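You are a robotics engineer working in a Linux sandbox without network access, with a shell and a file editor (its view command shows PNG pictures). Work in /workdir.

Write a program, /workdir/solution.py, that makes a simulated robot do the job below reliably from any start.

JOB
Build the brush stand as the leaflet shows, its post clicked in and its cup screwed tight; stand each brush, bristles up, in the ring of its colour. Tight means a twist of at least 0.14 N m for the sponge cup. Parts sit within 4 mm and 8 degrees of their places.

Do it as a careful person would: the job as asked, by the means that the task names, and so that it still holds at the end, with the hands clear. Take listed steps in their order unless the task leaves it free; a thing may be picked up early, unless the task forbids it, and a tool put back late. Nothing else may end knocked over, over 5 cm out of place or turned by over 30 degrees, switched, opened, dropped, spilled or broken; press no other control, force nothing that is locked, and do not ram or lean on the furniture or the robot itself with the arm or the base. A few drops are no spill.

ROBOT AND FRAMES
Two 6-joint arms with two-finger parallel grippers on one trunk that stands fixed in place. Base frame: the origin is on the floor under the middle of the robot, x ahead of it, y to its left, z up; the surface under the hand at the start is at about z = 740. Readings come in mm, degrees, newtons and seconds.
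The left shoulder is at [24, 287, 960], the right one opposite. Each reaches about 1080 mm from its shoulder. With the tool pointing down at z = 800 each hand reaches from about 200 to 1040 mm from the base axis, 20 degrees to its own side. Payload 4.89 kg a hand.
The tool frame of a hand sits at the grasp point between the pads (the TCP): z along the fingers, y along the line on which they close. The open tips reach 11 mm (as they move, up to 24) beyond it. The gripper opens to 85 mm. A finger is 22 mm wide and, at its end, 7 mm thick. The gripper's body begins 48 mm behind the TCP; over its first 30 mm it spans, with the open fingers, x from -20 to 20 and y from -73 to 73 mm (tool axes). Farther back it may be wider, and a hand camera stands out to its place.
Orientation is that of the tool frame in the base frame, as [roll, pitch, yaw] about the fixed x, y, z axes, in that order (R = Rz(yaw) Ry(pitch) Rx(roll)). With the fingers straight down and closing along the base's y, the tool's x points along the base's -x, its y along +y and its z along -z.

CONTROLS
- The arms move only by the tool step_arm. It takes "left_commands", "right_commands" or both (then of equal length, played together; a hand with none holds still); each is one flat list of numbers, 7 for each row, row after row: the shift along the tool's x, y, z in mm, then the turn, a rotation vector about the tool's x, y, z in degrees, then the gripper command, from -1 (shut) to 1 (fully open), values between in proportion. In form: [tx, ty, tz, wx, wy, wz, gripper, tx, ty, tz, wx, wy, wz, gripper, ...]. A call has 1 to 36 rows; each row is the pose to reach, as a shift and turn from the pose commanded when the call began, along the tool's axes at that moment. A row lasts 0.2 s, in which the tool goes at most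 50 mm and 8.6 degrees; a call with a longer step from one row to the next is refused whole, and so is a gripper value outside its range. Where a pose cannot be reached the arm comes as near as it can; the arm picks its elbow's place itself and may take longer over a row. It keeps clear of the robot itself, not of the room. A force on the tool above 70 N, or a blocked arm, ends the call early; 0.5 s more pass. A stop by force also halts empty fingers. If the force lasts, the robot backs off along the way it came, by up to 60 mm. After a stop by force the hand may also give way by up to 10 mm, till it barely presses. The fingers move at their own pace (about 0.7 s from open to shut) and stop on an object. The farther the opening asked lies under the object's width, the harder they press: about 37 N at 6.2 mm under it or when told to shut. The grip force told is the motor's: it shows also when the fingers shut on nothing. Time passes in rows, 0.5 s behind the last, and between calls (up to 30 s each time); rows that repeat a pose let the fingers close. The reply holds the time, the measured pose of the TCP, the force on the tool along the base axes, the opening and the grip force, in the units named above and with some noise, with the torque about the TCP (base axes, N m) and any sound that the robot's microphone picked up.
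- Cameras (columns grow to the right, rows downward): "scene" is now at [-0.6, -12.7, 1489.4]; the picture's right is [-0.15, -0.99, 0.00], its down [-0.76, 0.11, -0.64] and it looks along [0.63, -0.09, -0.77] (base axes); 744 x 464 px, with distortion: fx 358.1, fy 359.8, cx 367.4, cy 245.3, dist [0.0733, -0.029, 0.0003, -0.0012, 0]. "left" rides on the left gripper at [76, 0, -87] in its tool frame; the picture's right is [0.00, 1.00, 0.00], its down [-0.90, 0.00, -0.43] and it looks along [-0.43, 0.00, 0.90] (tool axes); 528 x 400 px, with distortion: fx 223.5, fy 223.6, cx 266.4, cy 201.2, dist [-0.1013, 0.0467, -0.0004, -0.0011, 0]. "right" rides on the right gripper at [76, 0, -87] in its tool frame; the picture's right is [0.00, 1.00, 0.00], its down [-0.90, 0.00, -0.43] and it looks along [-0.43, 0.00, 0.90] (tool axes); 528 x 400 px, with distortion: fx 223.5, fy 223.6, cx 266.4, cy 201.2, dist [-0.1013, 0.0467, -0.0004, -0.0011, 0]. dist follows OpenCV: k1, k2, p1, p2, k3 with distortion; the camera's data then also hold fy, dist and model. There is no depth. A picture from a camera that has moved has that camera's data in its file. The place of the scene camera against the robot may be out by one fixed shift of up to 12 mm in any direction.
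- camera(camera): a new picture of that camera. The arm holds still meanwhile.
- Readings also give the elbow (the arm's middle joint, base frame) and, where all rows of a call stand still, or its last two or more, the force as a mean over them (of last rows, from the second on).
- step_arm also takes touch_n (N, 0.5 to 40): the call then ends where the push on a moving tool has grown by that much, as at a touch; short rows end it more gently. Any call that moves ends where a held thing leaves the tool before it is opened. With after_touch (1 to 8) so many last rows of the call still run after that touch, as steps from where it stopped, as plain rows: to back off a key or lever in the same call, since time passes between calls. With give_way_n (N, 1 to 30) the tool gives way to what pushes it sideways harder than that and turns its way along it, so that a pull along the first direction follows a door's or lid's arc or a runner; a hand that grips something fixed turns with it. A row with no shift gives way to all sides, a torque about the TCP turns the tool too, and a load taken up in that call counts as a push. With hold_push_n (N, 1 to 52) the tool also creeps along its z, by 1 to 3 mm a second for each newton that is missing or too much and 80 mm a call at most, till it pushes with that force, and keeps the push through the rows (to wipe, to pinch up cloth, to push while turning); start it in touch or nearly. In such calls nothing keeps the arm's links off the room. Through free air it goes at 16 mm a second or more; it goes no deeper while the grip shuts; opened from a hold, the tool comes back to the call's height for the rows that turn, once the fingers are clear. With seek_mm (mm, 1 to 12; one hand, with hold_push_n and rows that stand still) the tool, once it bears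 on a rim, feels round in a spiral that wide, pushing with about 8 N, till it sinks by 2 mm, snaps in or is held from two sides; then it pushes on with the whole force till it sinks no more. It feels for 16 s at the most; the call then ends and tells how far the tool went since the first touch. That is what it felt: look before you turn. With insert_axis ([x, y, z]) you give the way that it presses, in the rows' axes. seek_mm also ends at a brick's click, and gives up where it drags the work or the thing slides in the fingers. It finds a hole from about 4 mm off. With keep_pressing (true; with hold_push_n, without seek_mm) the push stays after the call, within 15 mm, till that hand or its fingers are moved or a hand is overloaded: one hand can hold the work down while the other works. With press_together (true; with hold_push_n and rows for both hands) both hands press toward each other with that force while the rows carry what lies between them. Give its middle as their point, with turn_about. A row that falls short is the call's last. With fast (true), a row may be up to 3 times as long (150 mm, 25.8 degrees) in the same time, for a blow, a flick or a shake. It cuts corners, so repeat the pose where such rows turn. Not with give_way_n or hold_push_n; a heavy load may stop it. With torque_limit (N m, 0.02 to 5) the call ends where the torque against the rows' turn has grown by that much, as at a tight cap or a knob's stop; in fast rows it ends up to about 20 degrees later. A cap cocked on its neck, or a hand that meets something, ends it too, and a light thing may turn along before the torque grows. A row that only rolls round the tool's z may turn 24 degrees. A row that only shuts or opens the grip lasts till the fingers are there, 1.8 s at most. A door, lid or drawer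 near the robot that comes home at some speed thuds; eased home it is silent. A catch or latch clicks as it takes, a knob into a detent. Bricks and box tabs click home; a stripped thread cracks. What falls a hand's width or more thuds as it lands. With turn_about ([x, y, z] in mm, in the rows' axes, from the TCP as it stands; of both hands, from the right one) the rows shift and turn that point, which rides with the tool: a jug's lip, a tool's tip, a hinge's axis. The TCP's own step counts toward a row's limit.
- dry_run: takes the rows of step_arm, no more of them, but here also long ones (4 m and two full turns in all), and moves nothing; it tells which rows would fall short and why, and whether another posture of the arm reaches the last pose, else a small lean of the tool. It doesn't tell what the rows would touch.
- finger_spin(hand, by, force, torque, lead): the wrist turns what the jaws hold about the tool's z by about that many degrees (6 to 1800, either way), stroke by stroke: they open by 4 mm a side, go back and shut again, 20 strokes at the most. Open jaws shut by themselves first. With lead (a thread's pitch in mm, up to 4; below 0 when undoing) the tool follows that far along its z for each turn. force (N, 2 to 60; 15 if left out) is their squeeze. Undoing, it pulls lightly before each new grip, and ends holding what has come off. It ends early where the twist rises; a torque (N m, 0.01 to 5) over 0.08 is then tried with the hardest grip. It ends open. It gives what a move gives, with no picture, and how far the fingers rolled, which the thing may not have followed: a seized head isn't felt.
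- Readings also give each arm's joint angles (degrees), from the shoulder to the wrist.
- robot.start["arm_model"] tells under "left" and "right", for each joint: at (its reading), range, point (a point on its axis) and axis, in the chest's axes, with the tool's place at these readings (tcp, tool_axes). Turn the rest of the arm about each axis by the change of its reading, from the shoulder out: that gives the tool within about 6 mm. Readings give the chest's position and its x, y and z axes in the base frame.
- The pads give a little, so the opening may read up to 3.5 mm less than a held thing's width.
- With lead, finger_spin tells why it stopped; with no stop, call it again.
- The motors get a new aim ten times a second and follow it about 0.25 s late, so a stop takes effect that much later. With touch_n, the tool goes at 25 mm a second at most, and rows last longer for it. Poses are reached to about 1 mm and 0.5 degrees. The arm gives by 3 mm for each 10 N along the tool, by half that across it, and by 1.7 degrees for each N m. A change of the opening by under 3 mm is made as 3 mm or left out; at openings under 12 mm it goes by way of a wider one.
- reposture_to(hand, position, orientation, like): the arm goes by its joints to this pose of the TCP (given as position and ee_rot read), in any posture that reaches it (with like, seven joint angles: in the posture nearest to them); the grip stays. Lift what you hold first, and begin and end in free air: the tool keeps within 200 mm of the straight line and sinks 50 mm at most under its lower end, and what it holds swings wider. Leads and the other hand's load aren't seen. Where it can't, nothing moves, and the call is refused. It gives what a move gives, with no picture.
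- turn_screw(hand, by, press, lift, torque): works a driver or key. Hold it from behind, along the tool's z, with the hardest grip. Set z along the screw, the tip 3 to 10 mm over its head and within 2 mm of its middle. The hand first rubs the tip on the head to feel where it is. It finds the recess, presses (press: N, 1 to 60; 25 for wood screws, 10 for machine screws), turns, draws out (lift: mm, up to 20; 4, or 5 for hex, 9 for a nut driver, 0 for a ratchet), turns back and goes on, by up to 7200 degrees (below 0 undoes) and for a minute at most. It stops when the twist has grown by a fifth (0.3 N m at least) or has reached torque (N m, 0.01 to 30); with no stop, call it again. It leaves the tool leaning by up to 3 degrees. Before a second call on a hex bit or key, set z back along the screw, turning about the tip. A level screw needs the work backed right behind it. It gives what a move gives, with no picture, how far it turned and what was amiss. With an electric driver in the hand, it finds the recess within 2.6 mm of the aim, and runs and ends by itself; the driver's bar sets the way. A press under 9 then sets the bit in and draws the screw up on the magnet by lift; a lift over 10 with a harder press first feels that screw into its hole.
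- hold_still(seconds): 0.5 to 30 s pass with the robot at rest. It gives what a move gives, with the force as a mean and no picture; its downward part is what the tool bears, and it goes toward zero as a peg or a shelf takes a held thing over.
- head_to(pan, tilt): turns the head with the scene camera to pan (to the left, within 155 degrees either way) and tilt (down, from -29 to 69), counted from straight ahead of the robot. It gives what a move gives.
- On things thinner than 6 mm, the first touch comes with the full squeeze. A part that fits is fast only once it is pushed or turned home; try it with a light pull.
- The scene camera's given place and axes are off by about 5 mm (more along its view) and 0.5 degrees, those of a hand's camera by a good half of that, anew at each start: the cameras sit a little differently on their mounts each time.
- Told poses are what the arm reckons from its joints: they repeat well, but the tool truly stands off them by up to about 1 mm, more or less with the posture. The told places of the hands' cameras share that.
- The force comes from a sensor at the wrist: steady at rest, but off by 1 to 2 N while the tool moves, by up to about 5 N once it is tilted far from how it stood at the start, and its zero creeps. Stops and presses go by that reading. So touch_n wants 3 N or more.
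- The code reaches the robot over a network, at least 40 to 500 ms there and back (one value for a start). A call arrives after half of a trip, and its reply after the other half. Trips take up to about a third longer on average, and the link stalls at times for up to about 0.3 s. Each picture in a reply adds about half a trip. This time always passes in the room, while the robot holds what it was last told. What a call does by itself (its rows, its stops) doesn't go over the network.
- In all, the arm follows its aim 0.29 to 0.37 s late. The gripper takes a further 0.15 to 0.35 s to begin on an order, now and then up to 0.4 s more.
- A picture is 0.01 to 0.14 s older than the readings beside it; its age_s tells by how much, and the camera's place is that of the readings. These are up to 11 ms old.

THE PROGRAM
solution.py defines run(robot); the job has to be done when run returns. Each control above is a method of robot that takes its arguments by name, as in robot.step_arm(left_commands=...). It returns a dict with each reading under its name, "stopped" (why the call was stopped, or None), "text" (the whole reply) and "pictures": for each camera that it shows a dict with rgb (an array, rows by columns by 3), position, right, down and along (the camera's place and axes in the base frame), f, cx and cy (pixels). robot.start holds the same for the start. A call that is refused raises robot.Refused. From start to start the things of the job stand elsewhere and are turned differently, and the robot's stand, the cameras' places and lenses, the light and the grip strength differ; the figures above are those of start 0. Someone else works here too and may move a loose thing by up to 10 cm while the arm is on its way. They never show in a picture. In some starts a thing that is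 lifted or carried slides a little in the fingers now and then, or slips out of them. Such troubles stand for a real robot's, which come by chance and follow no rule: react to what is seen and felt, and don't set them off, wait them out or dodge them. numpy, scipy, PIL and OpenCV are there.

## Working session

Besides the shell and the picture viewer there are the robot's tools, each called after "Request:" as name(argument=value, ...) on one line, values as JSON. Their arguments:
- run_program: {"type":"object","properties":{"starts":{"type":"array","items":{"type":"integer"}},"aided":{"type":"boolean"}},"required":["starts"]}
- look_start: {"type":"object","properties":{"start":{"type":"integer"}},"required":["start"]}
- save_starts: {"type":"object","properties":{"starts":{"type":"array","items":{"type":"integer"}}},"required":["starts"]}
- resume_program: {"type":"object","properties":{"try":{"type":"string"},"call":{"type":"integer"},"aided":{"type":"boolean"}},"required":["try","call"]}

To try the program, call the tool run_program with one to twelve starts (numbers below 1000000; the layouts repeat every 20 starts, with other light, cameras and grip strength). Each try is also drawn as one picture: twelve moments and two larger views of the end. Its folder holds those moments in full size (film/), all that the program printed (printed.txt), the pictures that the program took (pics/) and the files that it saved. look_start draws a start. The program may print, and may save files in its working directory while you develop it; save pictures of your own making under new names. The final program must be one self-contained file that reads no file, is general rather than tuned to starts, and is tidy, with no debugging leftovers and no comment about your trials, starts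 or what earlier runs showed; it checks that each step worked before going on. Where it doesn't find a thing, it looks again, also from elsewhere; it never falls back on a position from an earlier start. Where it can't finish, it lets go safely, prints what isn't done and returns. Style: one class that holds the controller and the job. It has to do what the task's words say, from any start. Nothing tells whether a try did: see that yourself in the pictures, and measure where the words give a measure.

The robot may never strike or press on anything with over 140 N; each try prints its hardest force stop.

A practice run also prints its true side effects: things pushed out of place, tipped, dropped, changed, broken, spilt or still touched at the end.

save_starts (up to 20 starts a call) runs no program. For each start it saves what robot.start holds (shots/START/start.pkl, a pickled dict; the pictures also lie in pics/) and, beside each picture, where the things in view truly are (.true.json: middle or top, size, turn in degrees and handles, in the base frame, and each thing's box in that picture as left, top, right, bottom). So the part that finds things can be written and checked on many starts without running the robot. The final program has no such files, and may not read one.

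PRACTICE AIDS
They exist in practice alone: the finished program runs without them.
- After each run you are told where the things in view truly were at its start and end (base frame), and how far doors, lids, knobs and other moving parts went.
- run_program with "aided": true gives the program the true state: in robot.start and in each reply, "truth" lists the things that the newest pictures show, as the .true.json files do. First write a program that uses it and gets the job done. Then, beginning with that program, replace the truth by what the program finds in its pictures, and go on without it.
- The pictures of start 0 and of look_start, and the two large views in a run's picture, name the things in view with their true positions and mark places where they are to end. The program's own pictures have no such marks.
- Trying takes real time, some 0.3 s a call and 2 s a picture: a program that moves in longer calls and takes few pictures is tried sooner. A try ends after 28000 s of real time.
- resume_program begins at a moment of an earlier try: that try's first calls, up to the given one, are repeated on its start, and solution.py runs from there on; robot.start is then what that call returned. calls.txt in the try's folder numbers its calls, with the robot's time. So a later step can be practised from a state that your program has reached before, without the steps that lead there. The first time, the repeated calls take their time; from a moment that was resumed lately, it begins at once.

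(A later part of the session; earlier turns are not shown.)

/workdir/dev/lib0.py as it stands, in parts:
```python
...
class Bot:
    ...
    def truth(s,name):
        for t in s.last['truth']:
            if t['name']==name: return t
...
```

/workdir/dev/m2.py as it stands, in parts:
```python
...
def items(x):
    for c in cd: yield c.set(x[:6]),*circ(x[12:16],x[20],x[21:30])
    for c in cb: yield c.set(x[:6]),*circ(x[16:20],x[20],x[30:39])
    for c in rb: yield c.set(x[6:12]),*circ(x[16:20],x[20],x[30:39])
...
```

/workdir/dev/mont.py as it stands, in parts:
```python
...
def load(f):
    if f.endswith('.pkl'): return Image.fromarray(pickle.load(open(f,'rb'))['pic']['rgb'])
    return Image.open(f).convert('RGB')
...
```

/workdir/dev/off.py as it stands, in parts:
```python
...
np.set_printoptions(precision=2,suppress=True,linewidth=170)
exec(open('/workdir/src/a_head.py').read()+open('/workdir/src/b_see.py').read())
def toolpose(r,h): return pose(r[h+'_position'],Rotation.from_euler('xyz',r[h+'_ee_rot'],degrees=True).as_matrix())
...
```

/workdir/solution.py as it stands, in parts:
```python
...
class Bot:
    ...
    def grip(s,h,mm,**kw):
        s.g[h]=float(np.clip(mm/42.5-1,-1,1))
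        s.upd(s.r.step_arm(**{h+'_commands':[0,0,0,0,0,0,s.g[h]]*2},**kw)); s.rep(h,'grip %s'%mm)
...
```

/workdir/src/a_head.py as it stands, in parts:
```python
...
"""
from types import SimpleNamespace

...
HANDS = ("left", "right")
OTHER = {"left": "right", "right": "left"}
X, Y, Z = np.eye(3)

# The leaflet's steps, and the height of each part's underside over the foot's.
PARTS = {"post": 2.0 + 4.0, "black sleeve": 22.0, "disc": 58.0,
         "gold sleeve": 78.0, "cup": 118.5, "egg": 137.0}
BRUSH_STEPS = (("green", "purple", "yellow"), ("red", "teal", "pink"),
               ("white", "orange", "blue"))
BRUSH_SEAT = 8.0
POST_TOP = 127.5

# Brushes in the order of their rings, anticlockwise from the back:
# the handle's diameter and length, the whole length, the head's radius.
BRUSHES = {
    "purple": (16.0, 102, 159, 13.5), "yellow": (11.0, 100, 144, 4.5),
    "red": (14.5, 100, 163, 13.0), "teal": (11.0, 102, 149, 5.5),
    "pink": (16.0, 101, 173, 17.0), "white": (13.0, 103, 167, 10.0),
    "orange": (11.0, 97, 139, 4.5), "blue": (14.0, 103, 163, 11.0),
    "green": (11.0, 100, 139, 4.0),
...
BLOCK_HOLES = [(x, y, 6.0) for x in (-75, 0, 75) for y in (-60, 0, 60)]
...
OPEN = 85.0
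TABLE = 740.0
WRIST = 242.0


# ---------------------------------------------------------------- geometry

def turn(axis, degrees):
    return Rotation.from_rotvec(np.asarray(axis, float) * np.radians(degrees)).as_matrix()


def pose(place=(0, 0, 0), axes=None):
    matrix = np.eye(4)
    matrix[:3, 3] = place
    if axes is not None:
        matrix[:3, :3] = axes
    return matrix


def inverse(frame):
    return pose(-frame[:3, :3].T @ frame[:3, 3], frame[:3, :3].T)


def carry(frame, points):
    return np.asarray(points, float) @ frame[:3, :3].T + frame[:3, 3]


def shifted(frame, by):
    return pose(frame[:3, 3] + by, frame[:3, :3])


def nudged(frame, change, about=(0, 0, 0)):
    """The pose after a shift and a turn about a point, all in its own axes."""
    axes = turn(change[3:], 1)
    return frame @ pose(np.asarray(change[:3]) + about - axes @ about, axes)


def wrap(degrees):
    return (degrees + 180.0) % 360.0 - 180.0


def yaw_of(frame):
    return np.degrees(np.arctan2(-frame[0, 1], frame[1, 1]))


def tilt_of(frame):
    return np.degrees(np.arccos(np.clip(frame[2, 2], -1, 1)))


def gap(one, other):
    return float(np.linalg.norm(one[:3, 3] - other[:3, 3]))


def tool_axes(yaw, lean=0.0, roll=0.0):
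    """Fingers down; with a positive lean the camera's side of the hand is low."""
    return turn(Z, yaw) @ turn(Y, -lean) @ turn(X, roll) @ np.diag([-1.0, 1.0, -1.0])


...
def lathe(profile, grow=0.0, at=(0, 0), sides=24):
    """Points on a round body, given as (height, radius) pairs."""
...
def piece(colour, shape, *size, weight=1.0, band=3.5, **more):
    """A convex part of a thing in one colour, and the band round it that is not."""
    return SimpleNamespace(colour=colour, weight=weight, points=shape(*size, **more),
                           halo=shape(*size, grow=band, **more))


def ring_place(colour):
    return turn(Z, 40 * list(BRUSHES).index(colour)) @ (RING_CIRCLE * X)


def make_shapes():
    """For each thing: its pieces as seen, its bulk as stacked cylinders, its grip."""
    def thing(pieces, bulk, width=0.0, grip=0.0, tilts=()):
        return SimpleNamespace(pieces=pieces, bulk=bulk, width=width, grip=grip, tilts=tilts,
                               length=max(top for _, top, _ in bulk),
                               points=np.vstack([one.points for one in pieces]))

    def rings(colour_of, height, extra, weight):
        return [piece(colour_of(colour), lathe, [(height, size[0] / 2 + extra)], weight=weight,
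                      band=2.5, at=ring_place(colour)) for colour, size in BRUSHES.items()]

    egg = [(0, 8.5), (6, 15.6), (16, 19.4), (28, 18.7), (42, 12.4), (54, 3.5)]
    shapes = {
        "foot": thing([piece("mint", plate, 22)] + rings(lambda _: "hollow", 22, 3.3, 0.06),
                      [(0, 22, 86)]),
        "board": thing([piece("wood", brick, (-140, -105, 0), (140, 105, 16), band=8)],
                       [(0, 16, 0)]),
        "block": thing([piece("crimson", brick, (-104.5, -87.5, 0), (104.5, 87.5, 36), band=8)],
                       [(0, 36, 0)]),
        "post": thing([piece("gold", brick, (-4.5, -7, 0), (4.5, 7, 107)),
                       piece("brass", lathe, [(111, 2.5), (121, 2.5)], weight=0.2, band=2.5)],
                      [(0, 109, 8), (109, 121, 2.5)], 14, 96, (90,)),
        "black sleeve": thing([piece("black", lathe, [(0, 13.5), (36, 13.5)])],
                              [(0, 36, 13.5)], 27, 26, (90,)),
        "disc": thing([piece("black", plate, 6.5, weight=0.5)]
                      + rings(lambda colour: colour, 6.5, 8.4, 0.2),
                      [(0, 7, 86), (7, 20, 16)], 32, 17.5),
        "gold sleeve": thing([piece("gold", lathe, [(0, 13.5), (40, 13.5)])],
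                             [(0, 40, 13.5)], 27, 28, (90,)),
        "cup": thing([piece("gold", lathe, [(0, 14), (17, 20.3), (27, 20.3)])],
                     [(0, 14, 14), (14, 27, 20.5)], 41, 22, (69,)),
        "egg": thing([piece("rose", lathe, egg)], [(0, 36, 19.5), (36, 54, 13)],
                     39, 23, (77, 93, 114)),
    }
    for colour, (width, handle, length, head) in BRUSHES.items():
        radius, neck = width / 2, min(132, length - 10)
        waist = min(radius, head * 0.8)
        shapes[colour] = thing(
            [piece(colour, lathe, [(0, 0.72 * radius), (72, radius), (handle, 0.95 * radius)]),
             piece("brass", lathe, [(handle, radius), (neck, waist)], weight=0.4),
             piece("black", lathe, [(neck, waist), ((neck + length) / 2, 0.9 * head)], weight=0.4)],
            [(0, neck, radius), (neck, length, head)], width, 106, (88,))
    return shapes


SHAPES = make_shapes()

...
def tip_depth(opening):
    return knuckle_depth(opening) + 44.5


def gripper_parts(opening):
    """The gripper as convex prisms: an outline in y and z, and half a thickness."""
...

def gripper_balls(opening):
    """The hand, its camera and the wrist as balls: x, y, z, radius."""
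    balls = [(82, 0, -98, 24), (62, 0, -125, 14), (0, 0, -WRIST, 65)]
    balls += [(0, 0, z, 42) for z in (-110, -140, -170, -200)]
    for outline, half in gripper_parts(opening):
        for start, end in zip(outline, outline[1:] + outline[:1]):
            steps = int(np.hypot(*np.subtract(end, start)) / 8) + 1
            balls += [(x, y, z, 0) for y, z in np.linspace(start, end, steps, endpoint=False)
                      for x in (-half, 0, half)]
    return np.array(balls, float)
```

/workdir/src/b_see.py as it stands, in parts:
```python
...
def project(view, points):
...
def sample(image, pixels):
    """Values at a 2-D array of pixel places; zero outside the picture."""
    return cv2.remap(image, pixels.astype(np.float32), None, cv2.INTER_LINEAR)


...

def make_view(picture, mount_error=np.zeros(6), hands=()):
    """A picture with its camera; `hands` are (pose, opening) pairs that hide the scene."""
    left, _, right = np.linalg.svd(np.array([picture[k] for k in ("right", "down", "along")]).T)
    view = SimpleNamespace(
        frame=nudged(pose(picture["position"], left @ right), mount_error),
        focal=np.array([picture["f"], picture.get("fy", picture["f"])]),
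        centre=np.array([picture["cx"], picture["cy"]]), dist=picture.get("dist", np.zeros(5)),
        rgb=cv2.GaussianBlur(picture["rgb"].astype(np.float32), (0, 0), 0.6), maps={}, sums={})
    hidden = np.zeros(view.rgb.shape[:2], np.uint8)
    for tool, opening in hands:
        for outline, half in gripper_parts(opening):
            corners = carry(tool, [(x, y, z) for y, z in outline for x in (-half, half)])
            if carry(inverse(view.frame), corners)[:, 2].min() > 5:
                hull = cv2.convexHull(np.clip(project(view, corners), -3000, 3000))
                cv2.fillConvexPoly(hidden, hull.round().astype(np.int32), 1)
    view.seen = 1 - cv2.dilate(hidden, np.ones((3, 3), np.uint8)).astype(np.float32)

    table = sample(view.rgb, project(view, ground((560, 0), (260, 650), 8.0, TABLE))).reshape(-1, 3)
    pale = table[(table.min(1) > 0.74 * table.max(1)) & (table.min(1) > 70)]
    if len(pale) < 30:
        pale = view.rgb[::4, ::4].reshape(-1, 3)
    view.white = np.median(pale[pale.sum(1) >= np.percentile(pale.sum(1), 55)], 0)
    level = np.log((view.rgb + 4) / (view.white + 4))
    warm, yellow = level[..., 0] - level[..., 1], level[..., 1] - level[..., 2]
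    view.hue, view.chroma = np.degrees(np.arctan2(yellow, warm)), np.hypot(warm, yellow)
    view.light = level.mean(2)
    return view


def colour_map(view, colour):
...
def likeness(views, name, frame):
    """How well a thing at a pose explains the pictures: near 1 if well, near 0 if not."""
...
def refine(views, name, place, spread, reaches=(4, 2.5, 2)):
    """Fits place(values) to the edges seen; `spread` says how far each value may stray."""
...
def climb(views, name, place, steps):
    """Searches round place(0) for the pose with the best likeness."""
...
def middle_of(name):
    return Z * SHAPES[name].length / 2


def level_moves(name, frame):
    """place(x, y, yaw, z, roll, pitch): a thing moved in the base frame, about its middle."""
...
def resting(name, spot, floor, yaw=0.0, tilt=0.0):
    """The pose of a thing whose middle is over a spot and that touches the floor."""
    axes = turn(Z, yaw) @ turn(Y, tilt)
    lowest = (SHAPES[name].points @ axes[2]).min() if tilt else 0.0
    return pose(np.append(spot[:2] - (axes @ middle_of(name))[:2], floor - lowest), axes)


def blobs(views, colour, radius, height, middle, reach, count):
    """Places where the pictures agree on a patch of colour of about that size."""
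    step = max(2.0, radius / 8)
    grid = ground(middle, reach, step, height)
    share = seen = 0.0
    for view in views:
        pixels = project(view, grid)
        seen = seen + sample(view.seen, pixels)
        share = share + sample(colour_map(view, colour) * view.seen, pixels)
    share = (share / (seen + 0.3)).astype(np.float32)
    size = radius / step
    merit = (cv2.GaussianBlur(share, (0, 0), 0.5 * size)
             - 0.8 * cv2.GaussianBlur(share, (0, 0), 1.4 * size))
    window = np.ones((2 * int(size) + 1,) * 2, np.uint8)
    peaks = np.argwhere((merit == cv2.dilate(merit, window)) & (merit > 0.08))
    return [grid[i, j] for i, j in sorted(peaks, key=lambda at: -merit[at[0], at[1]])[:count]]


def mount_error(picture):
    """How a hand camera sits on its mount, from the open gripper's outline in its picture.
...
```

```bash
cd /workdir && python3 - <<'EOF'
import pickle,json,numpy as np
for s in range(20):
    T={}
    for k in (s,s+20,s+40):
      for c in ('scene','left','right'):
        for t in json.load(open(f'shots/{k}/pics/000_{c}.true.json'))['things']: T.setdefault(t['name'],t)
    print(s,*[f"{n[:2]+n.split()[-1][:2]}({int(t['centre'][0])},{int(t['centre'][1])})"+(f"*t{t['tilt']}" if t['tilt']>5 else '') for n,t in sorted(T.items()) if ('brush' not in n or 'block' in n or 'leaf' in n)])
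EOF
```

```text
0 blsl(475,265) bleg(463,113) brbl(574,-297) gopo(525,261) gosl(521,113) gudi(630,183) spcu(495,178)
1 blsl(446,270) bleg(466,167) gopo(531,313) gosl(495,239) gudi(634,233) pabo(582,234) spcu(440,365)*t69
2 blsl(416,342) bleg(420,185) brbl(515,-227) gopo(479,335) gosl(397,244) gudi(586,260) spcu(451,251)
3 blsl(582,180) bleg(561,120) brbl(657,-306) gopo(623,268) gosl(809,112) gudi(739,256) pabo(676,190) spcu(686,119)
4 blsl(612,217) bleg(547,183) brbl(664,-274) gopo(621,270) gosl(624,122) gudi(729,198) spcu(533,316)*t68
5 blsl(437,69) bleg(495,58) brbl(515,-343) gopo(455,206) gosl(397,218) gudi(593,247) pabo(520,138) spcu(439,119)
6 blsl(456,168) bleg(465,20) brbl(567,-379) gopo(510,174) gosl(438,88) gudi(623,108) pabo(571,102) spcu(489,88)
7 blsl(486,382) bleg(520,224) brbl(620,-196) gopo(558,380) gosl(578,233) gudi(674,319) pabo(623,311) spcu(488,315)
8 blsl(505,274)*t90 bleg(565,341) brbl(669,-248) gopo(625,341) gosl(546,186) gudi(741,231) pabo(674,261) spcu(603,239)
9 blsl(414,255) bleg(424,120) brbl(488,-288) gopo(481,270) gosl(369,232)*t90 gudi(589,195) pabo(537,194) spcu(454,186)
10 blsl(435,218) bleg(334,98)*t113 brbl(509,-335) gopo(474,238) gosl(473,90) gudi(581,162) pabo(529,161) spcu(446,155)
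11 blsl(609,214) bleg(553,172) brbl(642,-304) gopo(623,268) gosl(586,116) gudi(728,190) pabo(676,190) spcu(551,291)
12 blsl(457,255) bleg(461,115) brbl(541,-288) gopo(524,262) gosl(519,114) gudi(628,184) pabo(576,184) spcu(493,180)
13 blsl(483,326)*t90 bleg(506,117) brbl(593,-291) gopo(580,259) gosl(564,112) gudi(678,173) pabo(626,177) spcu(543,179)
14 blsl(374,385) bleg(348,248) brbl(479,-189) gopo(439,381) gosl(405,237) gudi(526,283) spcu(393,305)
15 blsl(493,282) bleg(409,137)*t77 brbl(548,-279) gopo(528,281) gosl(532,133) gudi(637,208) spcu(458,202)
16 blsl(455,187) bleg(467,39) brbl(563,-387) gopo(518,191) gosl(525,43) gudi(628,121) spcu(494,106)
17 blsl(416,207) bleg(295,208)*t98 brle(747,44) gopo(423,368) gosl(406,272) gudi(528,290) pabo(476,290) spcu(342,388)
18 blsl(447,302) bleg(463,151) brbl(571,-294) gopo(522,296) gosl(530,148) gudi(633,227) pabo(581,223) spcu(464,233)
19 blsl(467,280) bleg(471,121) brbl(562,-290) gopo(537,267) gosl(529,119) gudi(640,186) pabo(588,188) spcu(449,184)
```

```bash
cd /workdir && python3 - <<'EOF'
import re
s=open('src/a_head.py').read()
s=s.replace('"post": 2.0 + 4.0,','"post": 6.0,').replace('BRUSH_SEAT = 8.0','BRUSH_SEAT = 6.0')
s=s.replace('''BRUSH_STEPS = (("green", "purple", "yellow"), ("red", "teal", "pink"),
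               ("white", "orange", "blue"))
''','''BRUSH_ORDER = ("purple", "green", "yellow", "red", "teal", "pink", "white", "orange", "blue")
''')
s=s.replace('''OTHER = {"left": "right", "right": "left"}
''','''OTHER = {"left": "right", "right": "left"}
SIDE = {"left": 1, "right": -1}
''')
s=s.replace('''def tool_axes(yaw, lean=0.0, roll=0.0):
    """Fingers down; with a positive lean the camera's side of the hand is low."""
    return turn(Z, yaw) @ turn(Y, -lean) @ turn(X, roll) @ np.diag([-1.0, 1.0, -1.0])
''','''def raised(frame, height):
    return shifted(frame, (height - frame[2, 3]) * Z)


def backed_off(tool, by):
    return shifted(tool, -by * tool[:3, 2])


def tool_axes(yaw, lean=0.0, roll=0.0):
    """Fingers down; with a positive lean the camera's side of the hand is low."""
    return turn(Z, yaw) @ turn(Y, -lean) @ turn(X, roll) @ DOWN


def heading(hand, tool):
    """The direction in which the arm reaches out for a pose."""
    x, y, _ = carry(tool, -WRIST * Z) - (60, 420 * SIDE[hand], 0)
    return np.degrees(np.arctan2(y, x) + SIDE[hand] * np.arcsin(133 / max(np.hypot(x, y), 133)))


def tool_angles(hand, tool, wrist=0.0):
    """Yaw, lean and roll; the yaw is the one that turns the wrist by about `wrist`."""
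    yaw, pitch, roll = Rotation.from_matrix(tool[:3, :3] @ DOWN).as_euler("ZYX", degrees=True)
    middle = heading(hand, tool) + wrist
    return np.array([middle + wrap(yaw - middle), -pitch, roll])


def straight_path(hand, start, target, step, swing, wrist=0.0):
    """Poses along a line, gentle at both ends, that keep the wrist within its range."""
    first = tool_angles(hand, start, wrist)
    change = tool_angles(hand, target) - first
    if abs(wrap(change[0])) < 10:
        change[0] = wrap(change[0])
    count = int(np.ceil(max(gap(start, target) / step, np.linalg.norm(change) / swing, 1)))
    shares = np.append((np.arange(count) + 0.5) / count, 1.0)
    return [pose(start[:3, 3] + share * (target - start)[:3, 3],
                 tool_axes(*(first + share * change))) for share in shares]


def facing(point, distance, yaw, lean):
    """The tool's pose in which its camera has a free view of a point."""
    axes = tool_axes(yaw, lean)
    return pose(point - axes @ (76 - 0.17 * distance, 0, distance - 87), axes)
''')
s=s.replace('''X, Y, Z = np.eye(3)
''','''X, Y, Z = np.eye(3)
DOWN = np.diag([-1.0, 1.0, -1.0])
''')
a=s.index('def make_shapes():'); b=s.index('SHAPES = make_shapes()')
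s=s[:a]+'''def make_shapes():
    """For each thing: its pieces as seen, its bulk as stacked cylinders, and its grip."""
    def thing(pieces, bulk=(), width=0.0, grip=0.0, tilts=(), keyed=False, leans=(0,)):
        points = np.vstack([one.points for one in pieces])
        skin = [lathe([(z, radius) for z in np.linspace(low, high, 2 + int(high - low) // 15)],
                      sides=8 + int(radius) // 2) for low, high, radius in bulk]
        return SimpleNamespace(pieces=pieces, points=points, bulk=bulk, width=width, grip=grip,
                               skin=np.vstack(skin or [points]), tilts=tilts, keyed=keyed,
                               leans=leans, length=np.vstack(skin or [points])[:, 2].max())

    def box(colour, low, high):
        return thing([piece(colour, brick, low, high, band=8)], keyed=True)

    def rings(colour_of, height, extra, weight):
        return [piece(colour_of(colour), lathe, [(height, size[0] / 2 + extra)], weight=weight,
                      band=2.5, at=ring_place(colour)) for colour, size in BRUSHES.items()]

    egg = [(0, 8.5), (6, 15.6), (16, 19.4), (28, 18.7), (42, 12.4), (54, 3.5)]
    shapes = {
        "leaflet": box("white", (0, -260, -20), (150, 260, 335)),
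        "board": box("wood", (-140, -105, 0), (140, 105, 16)),
        "block": box("crimson", (-104.5, -87.5, 0), (104.5, 87.5, 36)),
        "foot": thing([piece("mint", plate, 22)] + rings(lambda _: "hollow", 22, 3.3, 0.06),
                      [(0, 22, 86)], keyed=True),
        "post": thing([piece("gold", brick, (-4.5, -7, 0), (4.5, 7, 107)),
                       piece("brass", lathe, [(111, 2.5), (121, 2.5)], weight=0.2, band=2.5)],
                      [(0, 109, 7), (109, 121, 2.5)], 14, 96, (90,), True),
        "black sleeve": thing([piece("black", lathe, [(0, 13.5), (36, 13.5)])],
                              [(0, 36, 13.5)], 27, 28, (90,)),
        "disc": thing([piece("black", plate, 6.5, weight=0.5)]
                      + rings(lambda colour: colour, 6.5, 8.4, 0.2),
                      [(0, 6.5, 86), (6.5, 20, 16)], 32, 20, (), True),
        "gold sleeve": thing([piece("gold", lathe, [(0, 13.5), (40, 13.5)])],
                             [(0, 40, 13.5)], 27, 28, (90,)),
        "cup": thing([piece("gold", lathe, [(0, 14), (17, 20.3), (27, 20.3)])],
                     [(0, 14, 14), (14, 27, 20.5)], 41, 23, (69,)),
        "egg": thing([piece("rose", lathe, egg)], [(0, 5, 14), (5, 36, 19.5), (36, 54, 13)],
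                     39, 26, (77, 95, 114)),
    }
    for colour, (width, handle, length, head) in BRUSHES.items():
        radius, neck, waist = width / 2, min(132, length - 10), 0.75 * head
        shapes[colour] = thing(
            [piece(colour, lathe, [(0, 0.72 * radius), (72, radius), (handle, 0.95 * radius)]),
             piece("brass", lathe, [(handle, radius), (neck, waist)], weight=0.4),
             piece("black", lathe, [(neck, waist), ((neck + length) / 2, 0.9 * head)], weight=0.4)],
            [(0, 116, radius), (116, neck + 4, max(radius, waist)), (neck + 4, length, head)],
            width, 92, (88,), leans=(45, 35, 55, 25, 0))
    return shapes


'''+s[b:]
a=s.index('def gripper_balls(opening):')
s=s[:a]+'''@lru_cache(maxsize=None)
def gripper_balls(opening):
    """The hand, its camera and the wrist as balls: x, y, z, radius."""
    balls = [(82, 0, -98, 24), (62, 0, -125, 14), (0, 0, -WRIST, 65)]
    balls += [(0, 0, z, 42) for z in (-110, -140, -170, -200)]
    for outline, half in gripper_parts(opening):
        for start, end in zip(outline, outline[1:] + outline[:1]):
            steps = int(np.hypot(*np.subtract(end, start)) / 8) + 1
            balls += [(x, y, z, 0) for y, z in np.linspace(start, end, steps, endpoint=False)
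                      for x in np.linspace(-half, half, 2 + int(half / 6))]
    return np.array(balls, float)


def arm_balls(hand, tool, opening):
    """The hand and the joints of the wrist, as balls in the base frame."""
    balls = gripper_balls(round(opening))
    across = turn(Z, heading(hand, tool)) @ Y
    ahead = np.cross(tool[:3, 2], across)
    joint = carry(tool, -WRIST * Z) - 100 * ahead / np.linalg.norm(ahead)
    return np.vstack([np.column_stack([carry(tool, balls[:, :3]), balls[:, 3]])]
                     + [np.append(joint + SIDE[hand] * out * across, 62) for out in (0, 65, 130)])


def distance_to(name, frame, points):
    """How far points lie outside a thing; negative inside it."""
    def outside(*beyond):
        beyond = np.array(beyond)
        return np.linalg.norm(np.maximum(beyond, 0), axis=0) + np.minimum(beyond.max(0), 0)

    shape, local = SHAPES[name], carry(inverse(frame), points)
    if not shape.bulk:
        return outside(*np.maximum(shape.skin.min(0) - local, local - shape.skin.max(0)).T)
    out, up = np.hypot(local[:, 0], local[:, 1]), local[:, 2]
    return np.min([outside(out - radius, np.maximum(low - up, up - high))
                   for low, high, radius in shape.bulk], 0)


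def room_for(balls, things):
    """The least distance of some balls from the table and from things, up to 30 mm."""
    least = min(30.0, (balls[:, 2] - balls[:, 3]).min() - TABLE)
    for name, frame in things.items():
        skin = carry(frame, SHAPES[name].skin)
        reach = balls[:, 3:] + least
        near = balls[((balls[:, :3] > skin.min(0) - reach)
                      & (balls[:, :3] < skin.max(0) + reach)).all(1)]
        if len(near):
            least = min(least, (distance_to(name, frame, near[:, :3]) - near[:, 3]).min())
    return least
'''
s=s.replace("from types import SimpleNamespace","from functools import lru_cache\nfrom types import SimpleNamespace")
open('src/a_head.py','w').write(s)
EOF
cat > build.sh <<'EOF'
#!/bin/bash
cd /workdir
cat src/a_head.py src/b_see.py src/c_class.py > solution.py
if [ -n "$1" ]; then cat dev/wrap.py >> solution.py; fi
if [ -n "$2" ]; then cat dev/$2.py >> solution.py; fi
python3 -m py_compile solution.py && wc -l solution.py
EOF
chmod +x build.sh; python3 -m pyflakes --version
```

```text
python3.13: No module named pyflakes
```

```bash
cd /workdir && python3 - <<'EOF'
s=open('src/a_head.py').read()
a=s.index('# The leaflet\'s steps'); b=s.index('# Brushes in the order of their rings')
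s=s[:a]+'''# The parts in the leaflet's order. Heights of each one's underside over the foot's: at its
# place, where it first meets the stand, and up to where it may come to a stop on its way in.
PARTS = {
    "post": (6.0, 22.0, 12.0), "black sleeve": (22.0, 127.5, 60.0), "disc": (58.0, 127.5, 64.0),
    "gold sleeve": (78.0, 127.5, 90.0), "cup": (118.5, 127.5, 124.0), "egg": (137.0, 146.0, 142.0),
}
BRUSH_HEIGHTS = (6.0, 64.5, 16.0)
BRUSH_ORDER = ("purple", "green", "yellow", "red", "teal", "pink", "white", "orange", "blue")
# The post's tip meets the gripper's palm before this sleeve is down; it slides the rest.
SLIDE = {"black sleeve": 20.0}

'''+s[b:]
s=s.replace('''tilts=(), keyed=False, leans=(0,)):''','''tilts=(), alike=15, leans=(0,)):''').replace('tilts=tilts, keyed=keyed,','tilts=tilts, alike=alike,')
s=s.replace('band=8)], keyed=True)','band=8)], alike=180)').replace('[(0, 22, 86)], keyed=True)','[(0, 22, 86)], alike=360)').replace('14, 96, (90,), True)','14, 96, (90,), 180)').replace('32, 20, (), True)','32, 21.5, (), 360)').replace('[(0, 36, 13.5)], 27, 28,','[(0, 36, 13.5)], 27, 31,')
s=s.replace('''        "leaflet": box(''','''        "table": box("white", (-2000, -2000, -50), (2000, 2000, 0)),
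        "leaflet": box(''')
s=s.replace('''"""For each thing: its pieces as seen, its bulk as stacked cylinders, and its grip."""''','''"""For each thing: its pieces as seen, its bulk as stacked cylinders, the width and height
    of its grip, its tilts when lying, and the turn after which it is alike again."""''')
a=s.index('def room_for(')
s=s[:a]+'''def room_for(balls, things):
    """The least distance of some balls from each thing that is within 20 mm."""
    rooms = [20.0]
    for name, frame in things.items():
        skin, reach = carry(frame, SHAPES[name].skin), balls[:, 3:] + 20
        near = balls[((balls[:, :3] > skin.min(0) - reach)
                      & (balls[:, :3] < skin.max(0) + reach)).all(1)]
        if len(near):
            rooms.append((distance_to(name, frame, near[:, :3]) - near[:, 3]).min())
    return np.array(rooms)


def crowding(hand, tools, opening, things):
    """A cost for passing close to things with the hand at these poses."""
    rooms = room_for(np.vstack([arm_balls(hand, tool, opening) for tool in tools]), things)
    return np.exp(-rooms / 3).sum() if rooms.min() > 0.8 else np.inf


def grasp_depth(name, frame, lean):
    """How far beyond the TCP a thing is held, so that the fingers stay off what it rests on."""
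    shape = SHAPES[name]
    tool = frame @ pose(shape.grip * Z, tool_axes(0, lean))
    lowest = carry(tool, [(x, 0, tip_depth(shape.width)) for x in (-11, 11)])[:, 2].min()
    floor = carry(frame, shape.points)[:, 2].min()
    return max(15.0 if name in BRUSHES else 10.0, (lowest - floor - 2.0) / min(tool[2, 2], -0.1))


def ways_to_hold(hand, name, frame, yaws, lean, depth, things):
    """The free ways for a hand to come to a thing at a pose, and to leave with it or without."""
    shape, ways = SHAPES[name], []
    others = {other: at for other, at in things.items() if other != name}
    for yaw in yaws:
        tool = backed_off(frame @ pose(shape.grip * Z, tool_axes(yaw, lean)), depth)
        wrist = abs(wrap(tool_angles(hand, tool)[0] - heading(hand, tool)))
        if wrist > 160 or tool[2, 2] > -0.3:
            continue
        shut = [shifted(tool, up * Z) for up in (20, 40, 65, 90, 120)]
        apart = [backed_off(tool, by) for by in (0, 20, 40)]
        apart += [shifted(backed_off(tool, READY), up * Z) for up in (0, 30, 60)]
        cost = 0.0005 * wrist + crowding(hand, shut, shape.width, others)
        if cost < np.inf:
            more, opening = min((crowding(hand, apart, opening, {**others, name: frame}), opening)
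                                for opening in (shape.width + 12, shape.width + 24))
            if more < np.inf:
                ways.append(SimpleNamespace(cost=cost + more, yaw=yaw, tool=tool, opening=opening,
                                            grasp=inverse(frame) @ tool, in_reach=None))
    return ways


def between_pads(name, held):
    """A thing's pose in the tool frame once the pads have centred and squared it."""
    grip = SHAPES[name].grip * Z
    axes = turn(X, np.degrees(np.arcsin(held[1, 2])) * np.sign(held[2, 2])) @ held[:3, :3]
    return pose(carry(held, grip) * (1, 0, 1) - axes @ grip, axes)
'''
s=s.replace('WRIST = 242.0\n','WRIST = 242.0\nREADY = 65.0\nSEEN = 0.33\n')
open('src/a_head.py','w').write(s)

s=open('src/b_see.py').read()
a=s.index('def make_view('); b=s.index('    table = sample(')
s=s[:a]+'''def without(view, bodies):
    """The view with what lies behind some convex bodies marked as unseen."""
    hidden = np.zeros(view.seen.shape, np.uint8)
    for points in bodies:
        if carry(inverse(view.frame), points)[:, 2].min() > 5:
            hull = cv2.convexHull(np.clip(project(view, points), -3000, 3000))
            cv2.fillConvexPoly(hidden, hull.round().astype(np.int32), 1)
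    seen = view.seen * (1 - cv2.dilate(hidden, np.ones((3, 3), np.uint8)))
    return SimpleNamespace(**{**vars(view), "seen": seen, "sums": {}})


def make_view(picture, mount_error=np.zeros(6), hands=()):
    """A picture with its camera; `hands` are (pose, opening) pairs that hide the scene."""
    left, _, right = np.linalg.svd(np.array([picture[k] for k in ("right", "down", "along")]).T)
    view = SimpleNamespace(
        frame=nudged(pose(picture["position"], left @ right), mount_error),
        focal=np.array([picture["f"], picture.get("fy", picture["f"])]),
        centre=np.array([picture["cx"], picture["cy"]]), dist=picture.get("dist", np.zeros(5)),
        rgb=cv2.GaussianBlur(picture["rgb"].astype(np.float32), (0, 0), 0.6),
        seen=np.ones(picture["rgb"].shape[:2], np.float32), maps={})
'''+s[b:]
s=s.replace('''    view.light = level.mean(2)
    return view
''','''    view.light = level.mean(2)
    return without(view, [carry(tool, [(x, y, z) for y, z in outline for x in (-half, half)])
                          for tool, opening in hands for outline, half in gripper_parts(opening)])
''')
s=s.replace('''def blobs(views''','''def fit_resting(views, name, spot, floor, tilt=0.0):
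    """The likeness and pose of a thing that rests near a spot, standing or lying."""
    period = 360 if tilt else SHAPES[name].alike
    for _ in range(2 if period > 15 else 1):
        frame = max((resting(name, spot, floor, yaw, tilt) for yaw in range(0, period - 5, 12)),
                    key=lambda trial: likeness(views, name, trial))
        score, frame = climb(views, name, level_moves(name, frame), (5, 5, 6)[:2 + (period > 15)])
        spot = carry(frame, middle_of(name))
    return score, frame


def blobs(views''')
open('src/b_see.py','w').write(s)
EOF
cat > src/c_class.py <<'EOF'

# ------------------------------------------------------------------- robot

class BrushStand:
    """The controller and the job. A step that fails raises RuntimeError."""

    def __init__(self, robot):
        self.robot = robot
        self.state = dict(robot.start)
        self.openings = dict.fromkeys(HANDS, OPEN)
        self.mounts = {camera: np.zeros(6) for camera in HANDS + ("scene",)}
        self.poses = {"table": pose(TABLE * Z)}
        self.held = dict.fromkeys(HANDS)
        self.done = []

    # Moving

    def call(self, control, **arguments):
        reply = getattr(self.robot, control)(**arguments)
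        self.state.update(reply)
        return reply

    def tool(self, hand):
        axes = Rotation.from_euler("xyz", self.state[hand + "_ee_rot"], degrees=True).as_matrix()
        return pose(self.state[hand + "_position"], axes)

    def path(self, hand, target, step, swing):
        wrist = SIDE[hand] * self.state[hand + "_joint angles"][-1]
        return straight_path(hand, self.tool(hand), target, step, swing, wrist / 2)

    def commands(self, hand, origin, poses):
        rows = []
        for frame in poses:
            step = inverse(origin) @ frame
            rows += [*step[:3, 3], *Rotation.from_matrix(step[:3, :3]).as_rotvec(degrees=True),
                     2 * self.openings[hand] / OPEN - 1]
        return {hand + "_commands": [float(value) for value in rows]}

    def play(self, hand, origin, poses, **options):
        """Runs one call of rows; tells whether it came through without a stop."""
        reply = self.call("step_arm", **self.commands(hand, origin, poses), **options)
        if self.held[hand] and not self.still_holds(hand):
            raise RuntimeError(f"the {self.held[hand].name} left the fingers")
        return not reply["stopped"]

    def move(self, hand, target, step=45.0, **options):
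        """Moves in a straight line; tells whether the hand came through without a stop."""
        origin, poses = self.tool(hand), self.path(hand, target, step, 7.4) + [target]
        while poses:
            turned = [np.trace(origin[:3, :3].T @ frame[:3, :3]) < 1 for frame in poses[:36]]
            count = (turned + [True]).index(True)
            if not self.play(hand, origin, poses[:count], **options):
                return False
            origin, poses = poses[count - 1], poses[count:]
        return True

    def go(self, hand, target, step=45.0):
        """Moves through free air."""
        if not np.allclose(self.tool(hand), target, atol=(0.02, 0.02, 0.02, 2.0)):
            if not self.move(hand, target, step) or gap(self.tool(hand), target) > 10:
                raise RuntimeError(f"the {hand} hand was held up")

    def settle(self, hand, target):
        for _ in range(3):
            if np.allclose(self.tool(hand), target, atol=(0.004, 0.004, 0.004, 0.3), rtol=0):
                return
            self.move(hand, target, 10)

    def nudge(self, hand, up):
        """Shifts the commanded pose up or down."""
        tool = self.tool(hand)
        self.play(hand, tool, [shifted(tool, up * Z)] * 3)

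    def travel(self, hand, target):
        """Goes up, across and down, as high as the things on the way require."""
        start, held = self.tool(hand), self.held[hand]
        lowest = max(start[2, 3], target[2, 3])
        for height in np.arange(lowest, max(lowest + 1, 1150), 20):
            tools = straight_path(hand, raised(start, height), raised(target, height), 20, 10)
            balls = [arm_balls(hand, tool, self.openings[hand]) for tool in tools]
            if held:
                balls += [np.pad(carry(tool @ held.frame, SHAPES[held.name].skin), ((0, 0), (0, 1)))
                          for tool in tools]
            if room_for(np.vstack(balls), self.poses).min() > 17:
                break
        for corner in (raised(start, height), raised(target, height), target):
            self.go(hand, corner)

    def can_reach(self, hand, *targets):
        origin = self.tool(hand)
        poses = self.path(hand, raised(targets[0], max(origin[2, 3], targets[0][2, 3])), 250, 60)
        reply = self.robot.dry_run(**self.commands(hand, origin, poses + list(targets)))
        return "fall short" not in reply["text"]

    def grip(self, hand, opening):
        self.openings[hand] = min(opening, OPEN)
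        tool = self.tool(hand)
        self.play(hand, tool, [tool] * 2)

    def still_holds(self, hand):
        name = self.held[hand].name
        if name == "egg":
            return self.state[hand + "_grasp_force"] > 0.8
        return abs(self.state[hand + "_opening"] - SHAPES[name].width) < 4.5

    def press(self, hand, force, **options):
        """Pushes the held thing straight down, then takes the push off again."""
        tool = self.tool(hand)
        if options:
            options["insert_axis"] = [float(value) for value in -tool[2, :3]]
        self.play(hand, tool, [tool] * 3, hold_push_n=force, **options)
        self.nudge(hand, 0.3 * force)

    def park(self, hand):
        """Takes a hand to its own side, from where it looks at the stand."""
        spot = self.poses["foot"][:3, 3] + (-30, SIDE[hand] * 400, 280)
        target = pose(spot, tool_axes(-SIDE[hand] * 85, 25))
        if gap(self.tool(hand), target) > 30:
            self.travel(hand, target)

    # Looking

    def view(self, camera, picture):
        hands = [(self.tool(hand), self.state[hand + "_opening"]) for hand in HANDS]
        return make_view(picture, self.mounts[camera], hands)

    def look(self, camera):
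        return self.view(camera, self.call("camera", camera=camera)["pictures"][camera])

    def look_from(self, hand, targets):
        """Views from those of some poses that the hand can reach."""
        views = []
        for target in targets:
            if crowding(hand, [target], OPEN, self.poses) < 0.02 and self.can_reach(hand, target):
                self.travel(hand, target)
                views.append(self.look(hand))
        return views

    def free_of(self, views, names):
        """The views with what these things and the held ones hide marked as unseen."""
        things = [(name, self.poses[name]) for name in names]
        things += [(held.name, self.tool(hand) @ held.frame)
                   for hand, held in self.held.items() if held]
        bodies = [carry(frame, one.points) for name, frame in things for one in SHAPES[name].pieces]
        return [without(view, bodies) for view in views]

    def calibrate(self, hand):
        """Finds how the hand's camera sits, with the pale table behind the open fingers."""
        picture, best = self.robot.start["pictures"][hand], 0.0
        for shift in ((-80, 80 * SIDE[hand], 30), (-60, 80 * SIDE[hand], 0), None):
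            error, share = mount_error(picture)
            if share > best:
                self.mounts[hand], best = error, share
            if best > 0.7 or not shift:
                return
            self.move(hand, shifted(self.tool(hand), shift))
            picture = self.call("camera", camera=hand)["pictures"][hand]

    def floor(self, spot):
        """The height of what a thing would rest on at a spot."""
        height = TABLE
        for name in ("board", "block", "foot") + ("disc",) * ("disc" in self.done):
            if name in self.poses:
                frame = self.poses[name]
                if distance_to(name, frame, [(spot[0], spot[1], frame[2, 3] + 3)])[0] < 0:
                    height = frame[2, 3] + SHAPES[name].pieces[0].points[:, 2].max()
        return height

    def sightings(self, views, name, middle, reach):
        """Where a thing may be: (likeness, name, pose) for each patch of its colour."""
        shape, found = SHAPES[name], []
        size = np.ptp(shape.pieces[0].points, axis=0)
        loose = bool(shape.width)
        height = TABLE + (26 if loose else size[2])
        for spot in blobs(views, shape.pieces[0].colour, max(size[:2].min() / 2, 9), height,
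                          middle, reach, 5 if shape.tilts else 2):
            floor = self.floor(spot) if loose else TABLE
            if name not in BRUSHES:
                sunk = 12 if name == "post" else 0
                found.append(fit_resting(views, name, spot, floor - sunk))
            if shape.tilts and (name in BRUSHES or found[-1][0] < 0.8):
                found += [fit_resting(views, name, spot, floor, tilt) for tilt in shape.tilts]
        return [(score, name, frame) for score, frame in found if score > SEEN]

    def search(self, views, names, middle, reach):
        """Finds things in pictures, each at a place of its own; gives those not found."""
        missing = list(names)
        found = [one for name in names for one in self.sightings(views, name, middle, reach)]
        for _, name, frame in sorted(found, key=lambda one: -one[0]):
            centre = [carry(frame, middle_of(name))]
            taken = [other for other in list(PARTS) + list(BRUSHES)
                     if other in self.poses and distance_to(other, self.poses[other], centre) < 3]
            if name in missing and not taken:
                missing.remove(name)
                self.poses[name] = frame
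        return missing

    def find(self, hand, names, middle):
        """Looks for things round a place, and then farther out."""
        for name in names:
            self.poses.pop(name, None)
        self.grip(hand, OPEN)
        for x, y in ((0, 0), (-150, 250), (-150, -250), (150, -200), (150, 200)):
            spot = np.append(middle[:2] + (x, y), 990)
            views = self.look_from(hand, [pose(spot + corner, tool_axes(0)) for corner in (
                (-120, 110, 0), (50, 110, 0), (50, -110, 0), (-120, -110, 0))])
            if views:
                names = self.search(self.free_of(views, self.done), names, spot, (300, 280))
            if not names:
                return
        raise RuntimeError("not found: " + ", ".join(names))

    def measure(self, name, views):
        """Fits a resting thing anew; False if the last of the views doesn't show it there."""
        frame = self.poses[name]
        turns = SHAPES[name].alike > 15 or tilt_of(frame) > 20
        score, near = climb(views[-1:], name, level_moves(name, frame), (3, 3, 3)[:2 + turns])
        if score < SEEN:
            return False
        if gap(near, frame) > 5:
            frame = near
            del views[:-1]
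        self.poses[name] = refine(views, name, level_moves(name, frame), (5, 5, 5)[:2 + turns])
        return True

    def find_furniture(self):
        """The foot, the board and the block, roughly, from the head's camera."""
        names, view = ["foot", "board", "block"], self.view("scene", self.state["pictures"]["scene"])
        for pan in (0, 20, -20, None):
            names = self.search([view], names, (580, 0), (260, 600))
            if not names:
                return
            if pan is None:
                raise RuntimeError("not found: " + ", ".join(names))
            if not pan:
                for hand in HANDS:
                    self.move(hand, pose((450, SIDE[hand] * 560, 1080), tool_axes(0)))
            self.call("head_to", pan=pan, tilt=50)
            view = self.look("scene")

    def find_stand(self, hand):
        """The foot, from close by."""
        top = carry(self.poses["foot"], 22 * Z)
        views = self.look_from(hand, [facing(top, 290, yaw, 10) for yaw in (-40, 20)])
        score, frame = fit_resting(views, "foot", top, TABLE)
        if score < SEEN:
            raise RuntimeError("the foot is not where it was")
        self.poses["foot"] = refine(views, "foot", level_moves("foot", frame), (5, 5, 5))

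    def find_brushes(self, hand):
        """The block, and which brush stands in which of its holes."""
        top = carry(self.poses["block"], 60 * Z)
        views = self.look_from(hand, [facing(top, 300, yaw, 25) for yaw in (-20, 35, 80)])
        _, block = climb(views, "block", level_moves("block", self.poses["block"]), (8, 8, 4))
        self.poses["block"] = refine(views, "block", level_moves("block", block), (5, 5, 5))
        holes = [pose(hole) for hole in carry(self.poses["block"], BLOCK_HOLES)]
        scores = np.array([[likeness(views, name, hole) for hole in holes] for name in BRUSHES])
        for name, hole in zip(BRUSHES, linear_sum_assignment(-scores)[1]):
            self.poses[name] = holes[hole]

    def survey(self):
        for hand in HANDS:
            self.calibrate(hand)
        self.find_furniture()
        self.poses["leaflet"] = pose(self.poses["foot"][:3, 3] + 160 * X, turn(Y, 35))
        self.park("left")
        self.find_brushes("right")
        self.park("right")
        self.find_stand("left")
        self.poses["leaflet"] = self.poses["foot"] @ pose(168 * X, turn(Y, 35))
        self.find("left", list(PARTS), self.poses["board"][:3, 3])

    def run(self):
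        self.survey()


def run(robot):
    BrushStand(robot).run()
EOF
cat > dev/wrap.py <<'EOF'

# ---- development wrapper
import pickle as _pk, time as _time, traceback as _tb, os as _os
np.set_printoptions(precision=1, suppress=True, linewidth=200)
_TN = {'post': 'gold post', 'disc': 'guide disc', 'cup': 'sponge cup', 'egg': 'blending egg', 'foot': 'marble foot', 'board': 'parts board', 'block': 'brush block'}
class Dev(BrushStand):
    def __init__(self, robot):
        super().__init__(robot); self.lf = open('log.txt', 'w'); self.n = 0; self.t0 = _time.time(); self.depth = 0; self.truth = {}; self.tag = ''
        self.note(robot.start)
    def note(self, r):
        for t in r.get('truth', []) or []: self.truth[t['name']] = (t, self.state['t'])
    def say(self, *a):
        print('%6.1f' % self.state['t'], ' ' * self.depth, *a, file=self.lf, flush=True)
    def call(self, control, **kw):
        r = super().call(control, **kw); self.note(r)
        ex = [l[:170] for l in r['text'].split('\n') if l.startswith(('heard', 'fingers', 'felt', 'seek', 'went'))]
        h = 'left' if 'left_commands' in kw or kw.get('hand') == 'left' else 'right'
        o = {k: v for k, v in kw.items() if 'commands' not in k and k != 'insert_axis'}
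        if control != 'camera':
            S = self.state
            self.say('.', control[:4], h[0], np.array(S[h + '_position']), tool_angles(h, self.tool(h)), 'F', np.array(S[h + '_contact_force']), 'g', S[h + '_opening'], S[h + '_grasp_force'], o or '', (r['stopped'] or '')[:110], ex or '')
            if 'seek_mm' in kw or control == 'finger_spin': self.say('   ', [l[:300] for l in r['text'].split('\n') if not l.startswith(('t:', 'left_', 'right_', 'chest', 'head'))])
        return r
    def view(self, camera, picture):
        self.n += 1
        _os.makedirs('v', exist_ok=True)
        pic = dict(picture); pic['rgb'] = cv2.imencode('.png', np.ascontiguousarray(picture['rgb']))[1]
        _pk.dump({'pic': pic, 'read': {k: v for k, v in self.state.items() if k not in ('pictures', 'text', 'arm_model')}, 'mount': self.mounts[camera], 'camera': camera, 'poses': dict(self.poses), 'done': list(self.done), 'tag': self.tag,
                  'held': {h: v and (v.name, v.frame) for h, v in self.held.items()}}, open('v/%03d.pkl' % self.n, 'wb'))
        self.say('* view', self.n, camera)
        return super().view(camera, picture)
    def err(self, name, frame=None):
        frame = self.poses.get(name) if frame is None else frame
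        if frame is None: return 'none'
        t = [v for k, v in self.truth.items() if k == _TN.get(name, name) or (name in BRUSHES and k.startswith(name + ' '))]
        c = carry(frame, middle_of(name) + (4 * X if name in ('foot', 'disc') else 0))
        out = '%s %s yaw %.1f tilt %.1f' % (name, c, yaw_of(frame), tilt_of(frame))
        if t: out += ' | err %s yaw %.1f tilt %s%s' % (c - t[0][0]['centre'], t[0][0]['yaw'] + 90, t[0][0]['tilt'], ' (old)' if self.state['t'] - t[0][1] > 3 else '')
        return out
def _trace(name):
    inner = getattr(BrushStand, name, None)
    if inner is None: return
    def outer(self, *a, **k):
        sa = [x for x in a if isinstance(x, (str, int, float)) or (isinstance(x, list) and x and isinstance(x[0], str))]
        old = self.tag; self.tag = name + ' ' + ' '.join(map(str, sa)); self.say('>', name, *sa); self.depth += 1; t = _time.process_time()
        try:
            r = inner(self, *a, **k)
        except Exception as e:
            self.depth -= 1; self.tag = old; self.say('!', name, repr(e)); raise
        self.depth -= 1; self.tag = old
        names = [x for x in sa if isinstance(x, str) and x in SHAPES] + [y for x in sa if isinstance(x, list) for y in x]
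        if name in ('find_stand', 'check_stand'): names = ['foot'] + ['disc'] * ('disc' in self.done)
        if name == 'find_brushes': names = ['block']
        if name == 'check_grip' and self.held[a[0]]:
            h = self.held[a[0]]; self.say('  held', h.frame[:3, 3], h.frame[:3, 2] * 57.3, self.err(h.name, self.tool(a[0]) @ h.frame))
        if name == 'sightings': self.say('  ', [(round(float(s), 2), np.round(carry(f, middle_of(n))).astype(int).tolist(), int(tilt_of(f))) for s, n, f in r]); return r
        if name == 'choose_grasp': self.say('  ', [(round(w.cost, 2), tool_angles(a[0], w.tool), w.opening) for w in r]); names = []; 
        self.say('<', name, r if isinstance(r, (bool, np.bool_, float, list)) else '', 'cpu %.1f' % (_time.process_time() - t), *[('\n' + ' ' * 12 if len(names) > 1 else '') + self.err(n) for n in names if n in self.poses])
        return r
    setattr(Dev, name, outer)
for _n in 'calibrate sightings search find measure find_stand find_brushes install pick choose_grasp insert check_grip check_stand click screw release in_place recover put_down inspect study'.split(): _trace(_n)
def _experiment(job): job.run()
def run(robot):
    global _lk
    job = Dev(robot)
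    try: _experiment(job)
    except Exception:
        job.say(_tb.format_exc()); print(_tb.format_exc()[-400:])
    _pk.dump({k: getattr(job, k) for k in ('poses', 'done', 'mounts', 'openings')}, open('end.pkl', 'wb'))
    print('real %.0f cpu %.0f' % (_time.time() - job.t0, _time.process_time()))
EOF
./build.sh dev
```

```text
989 solution.py
```

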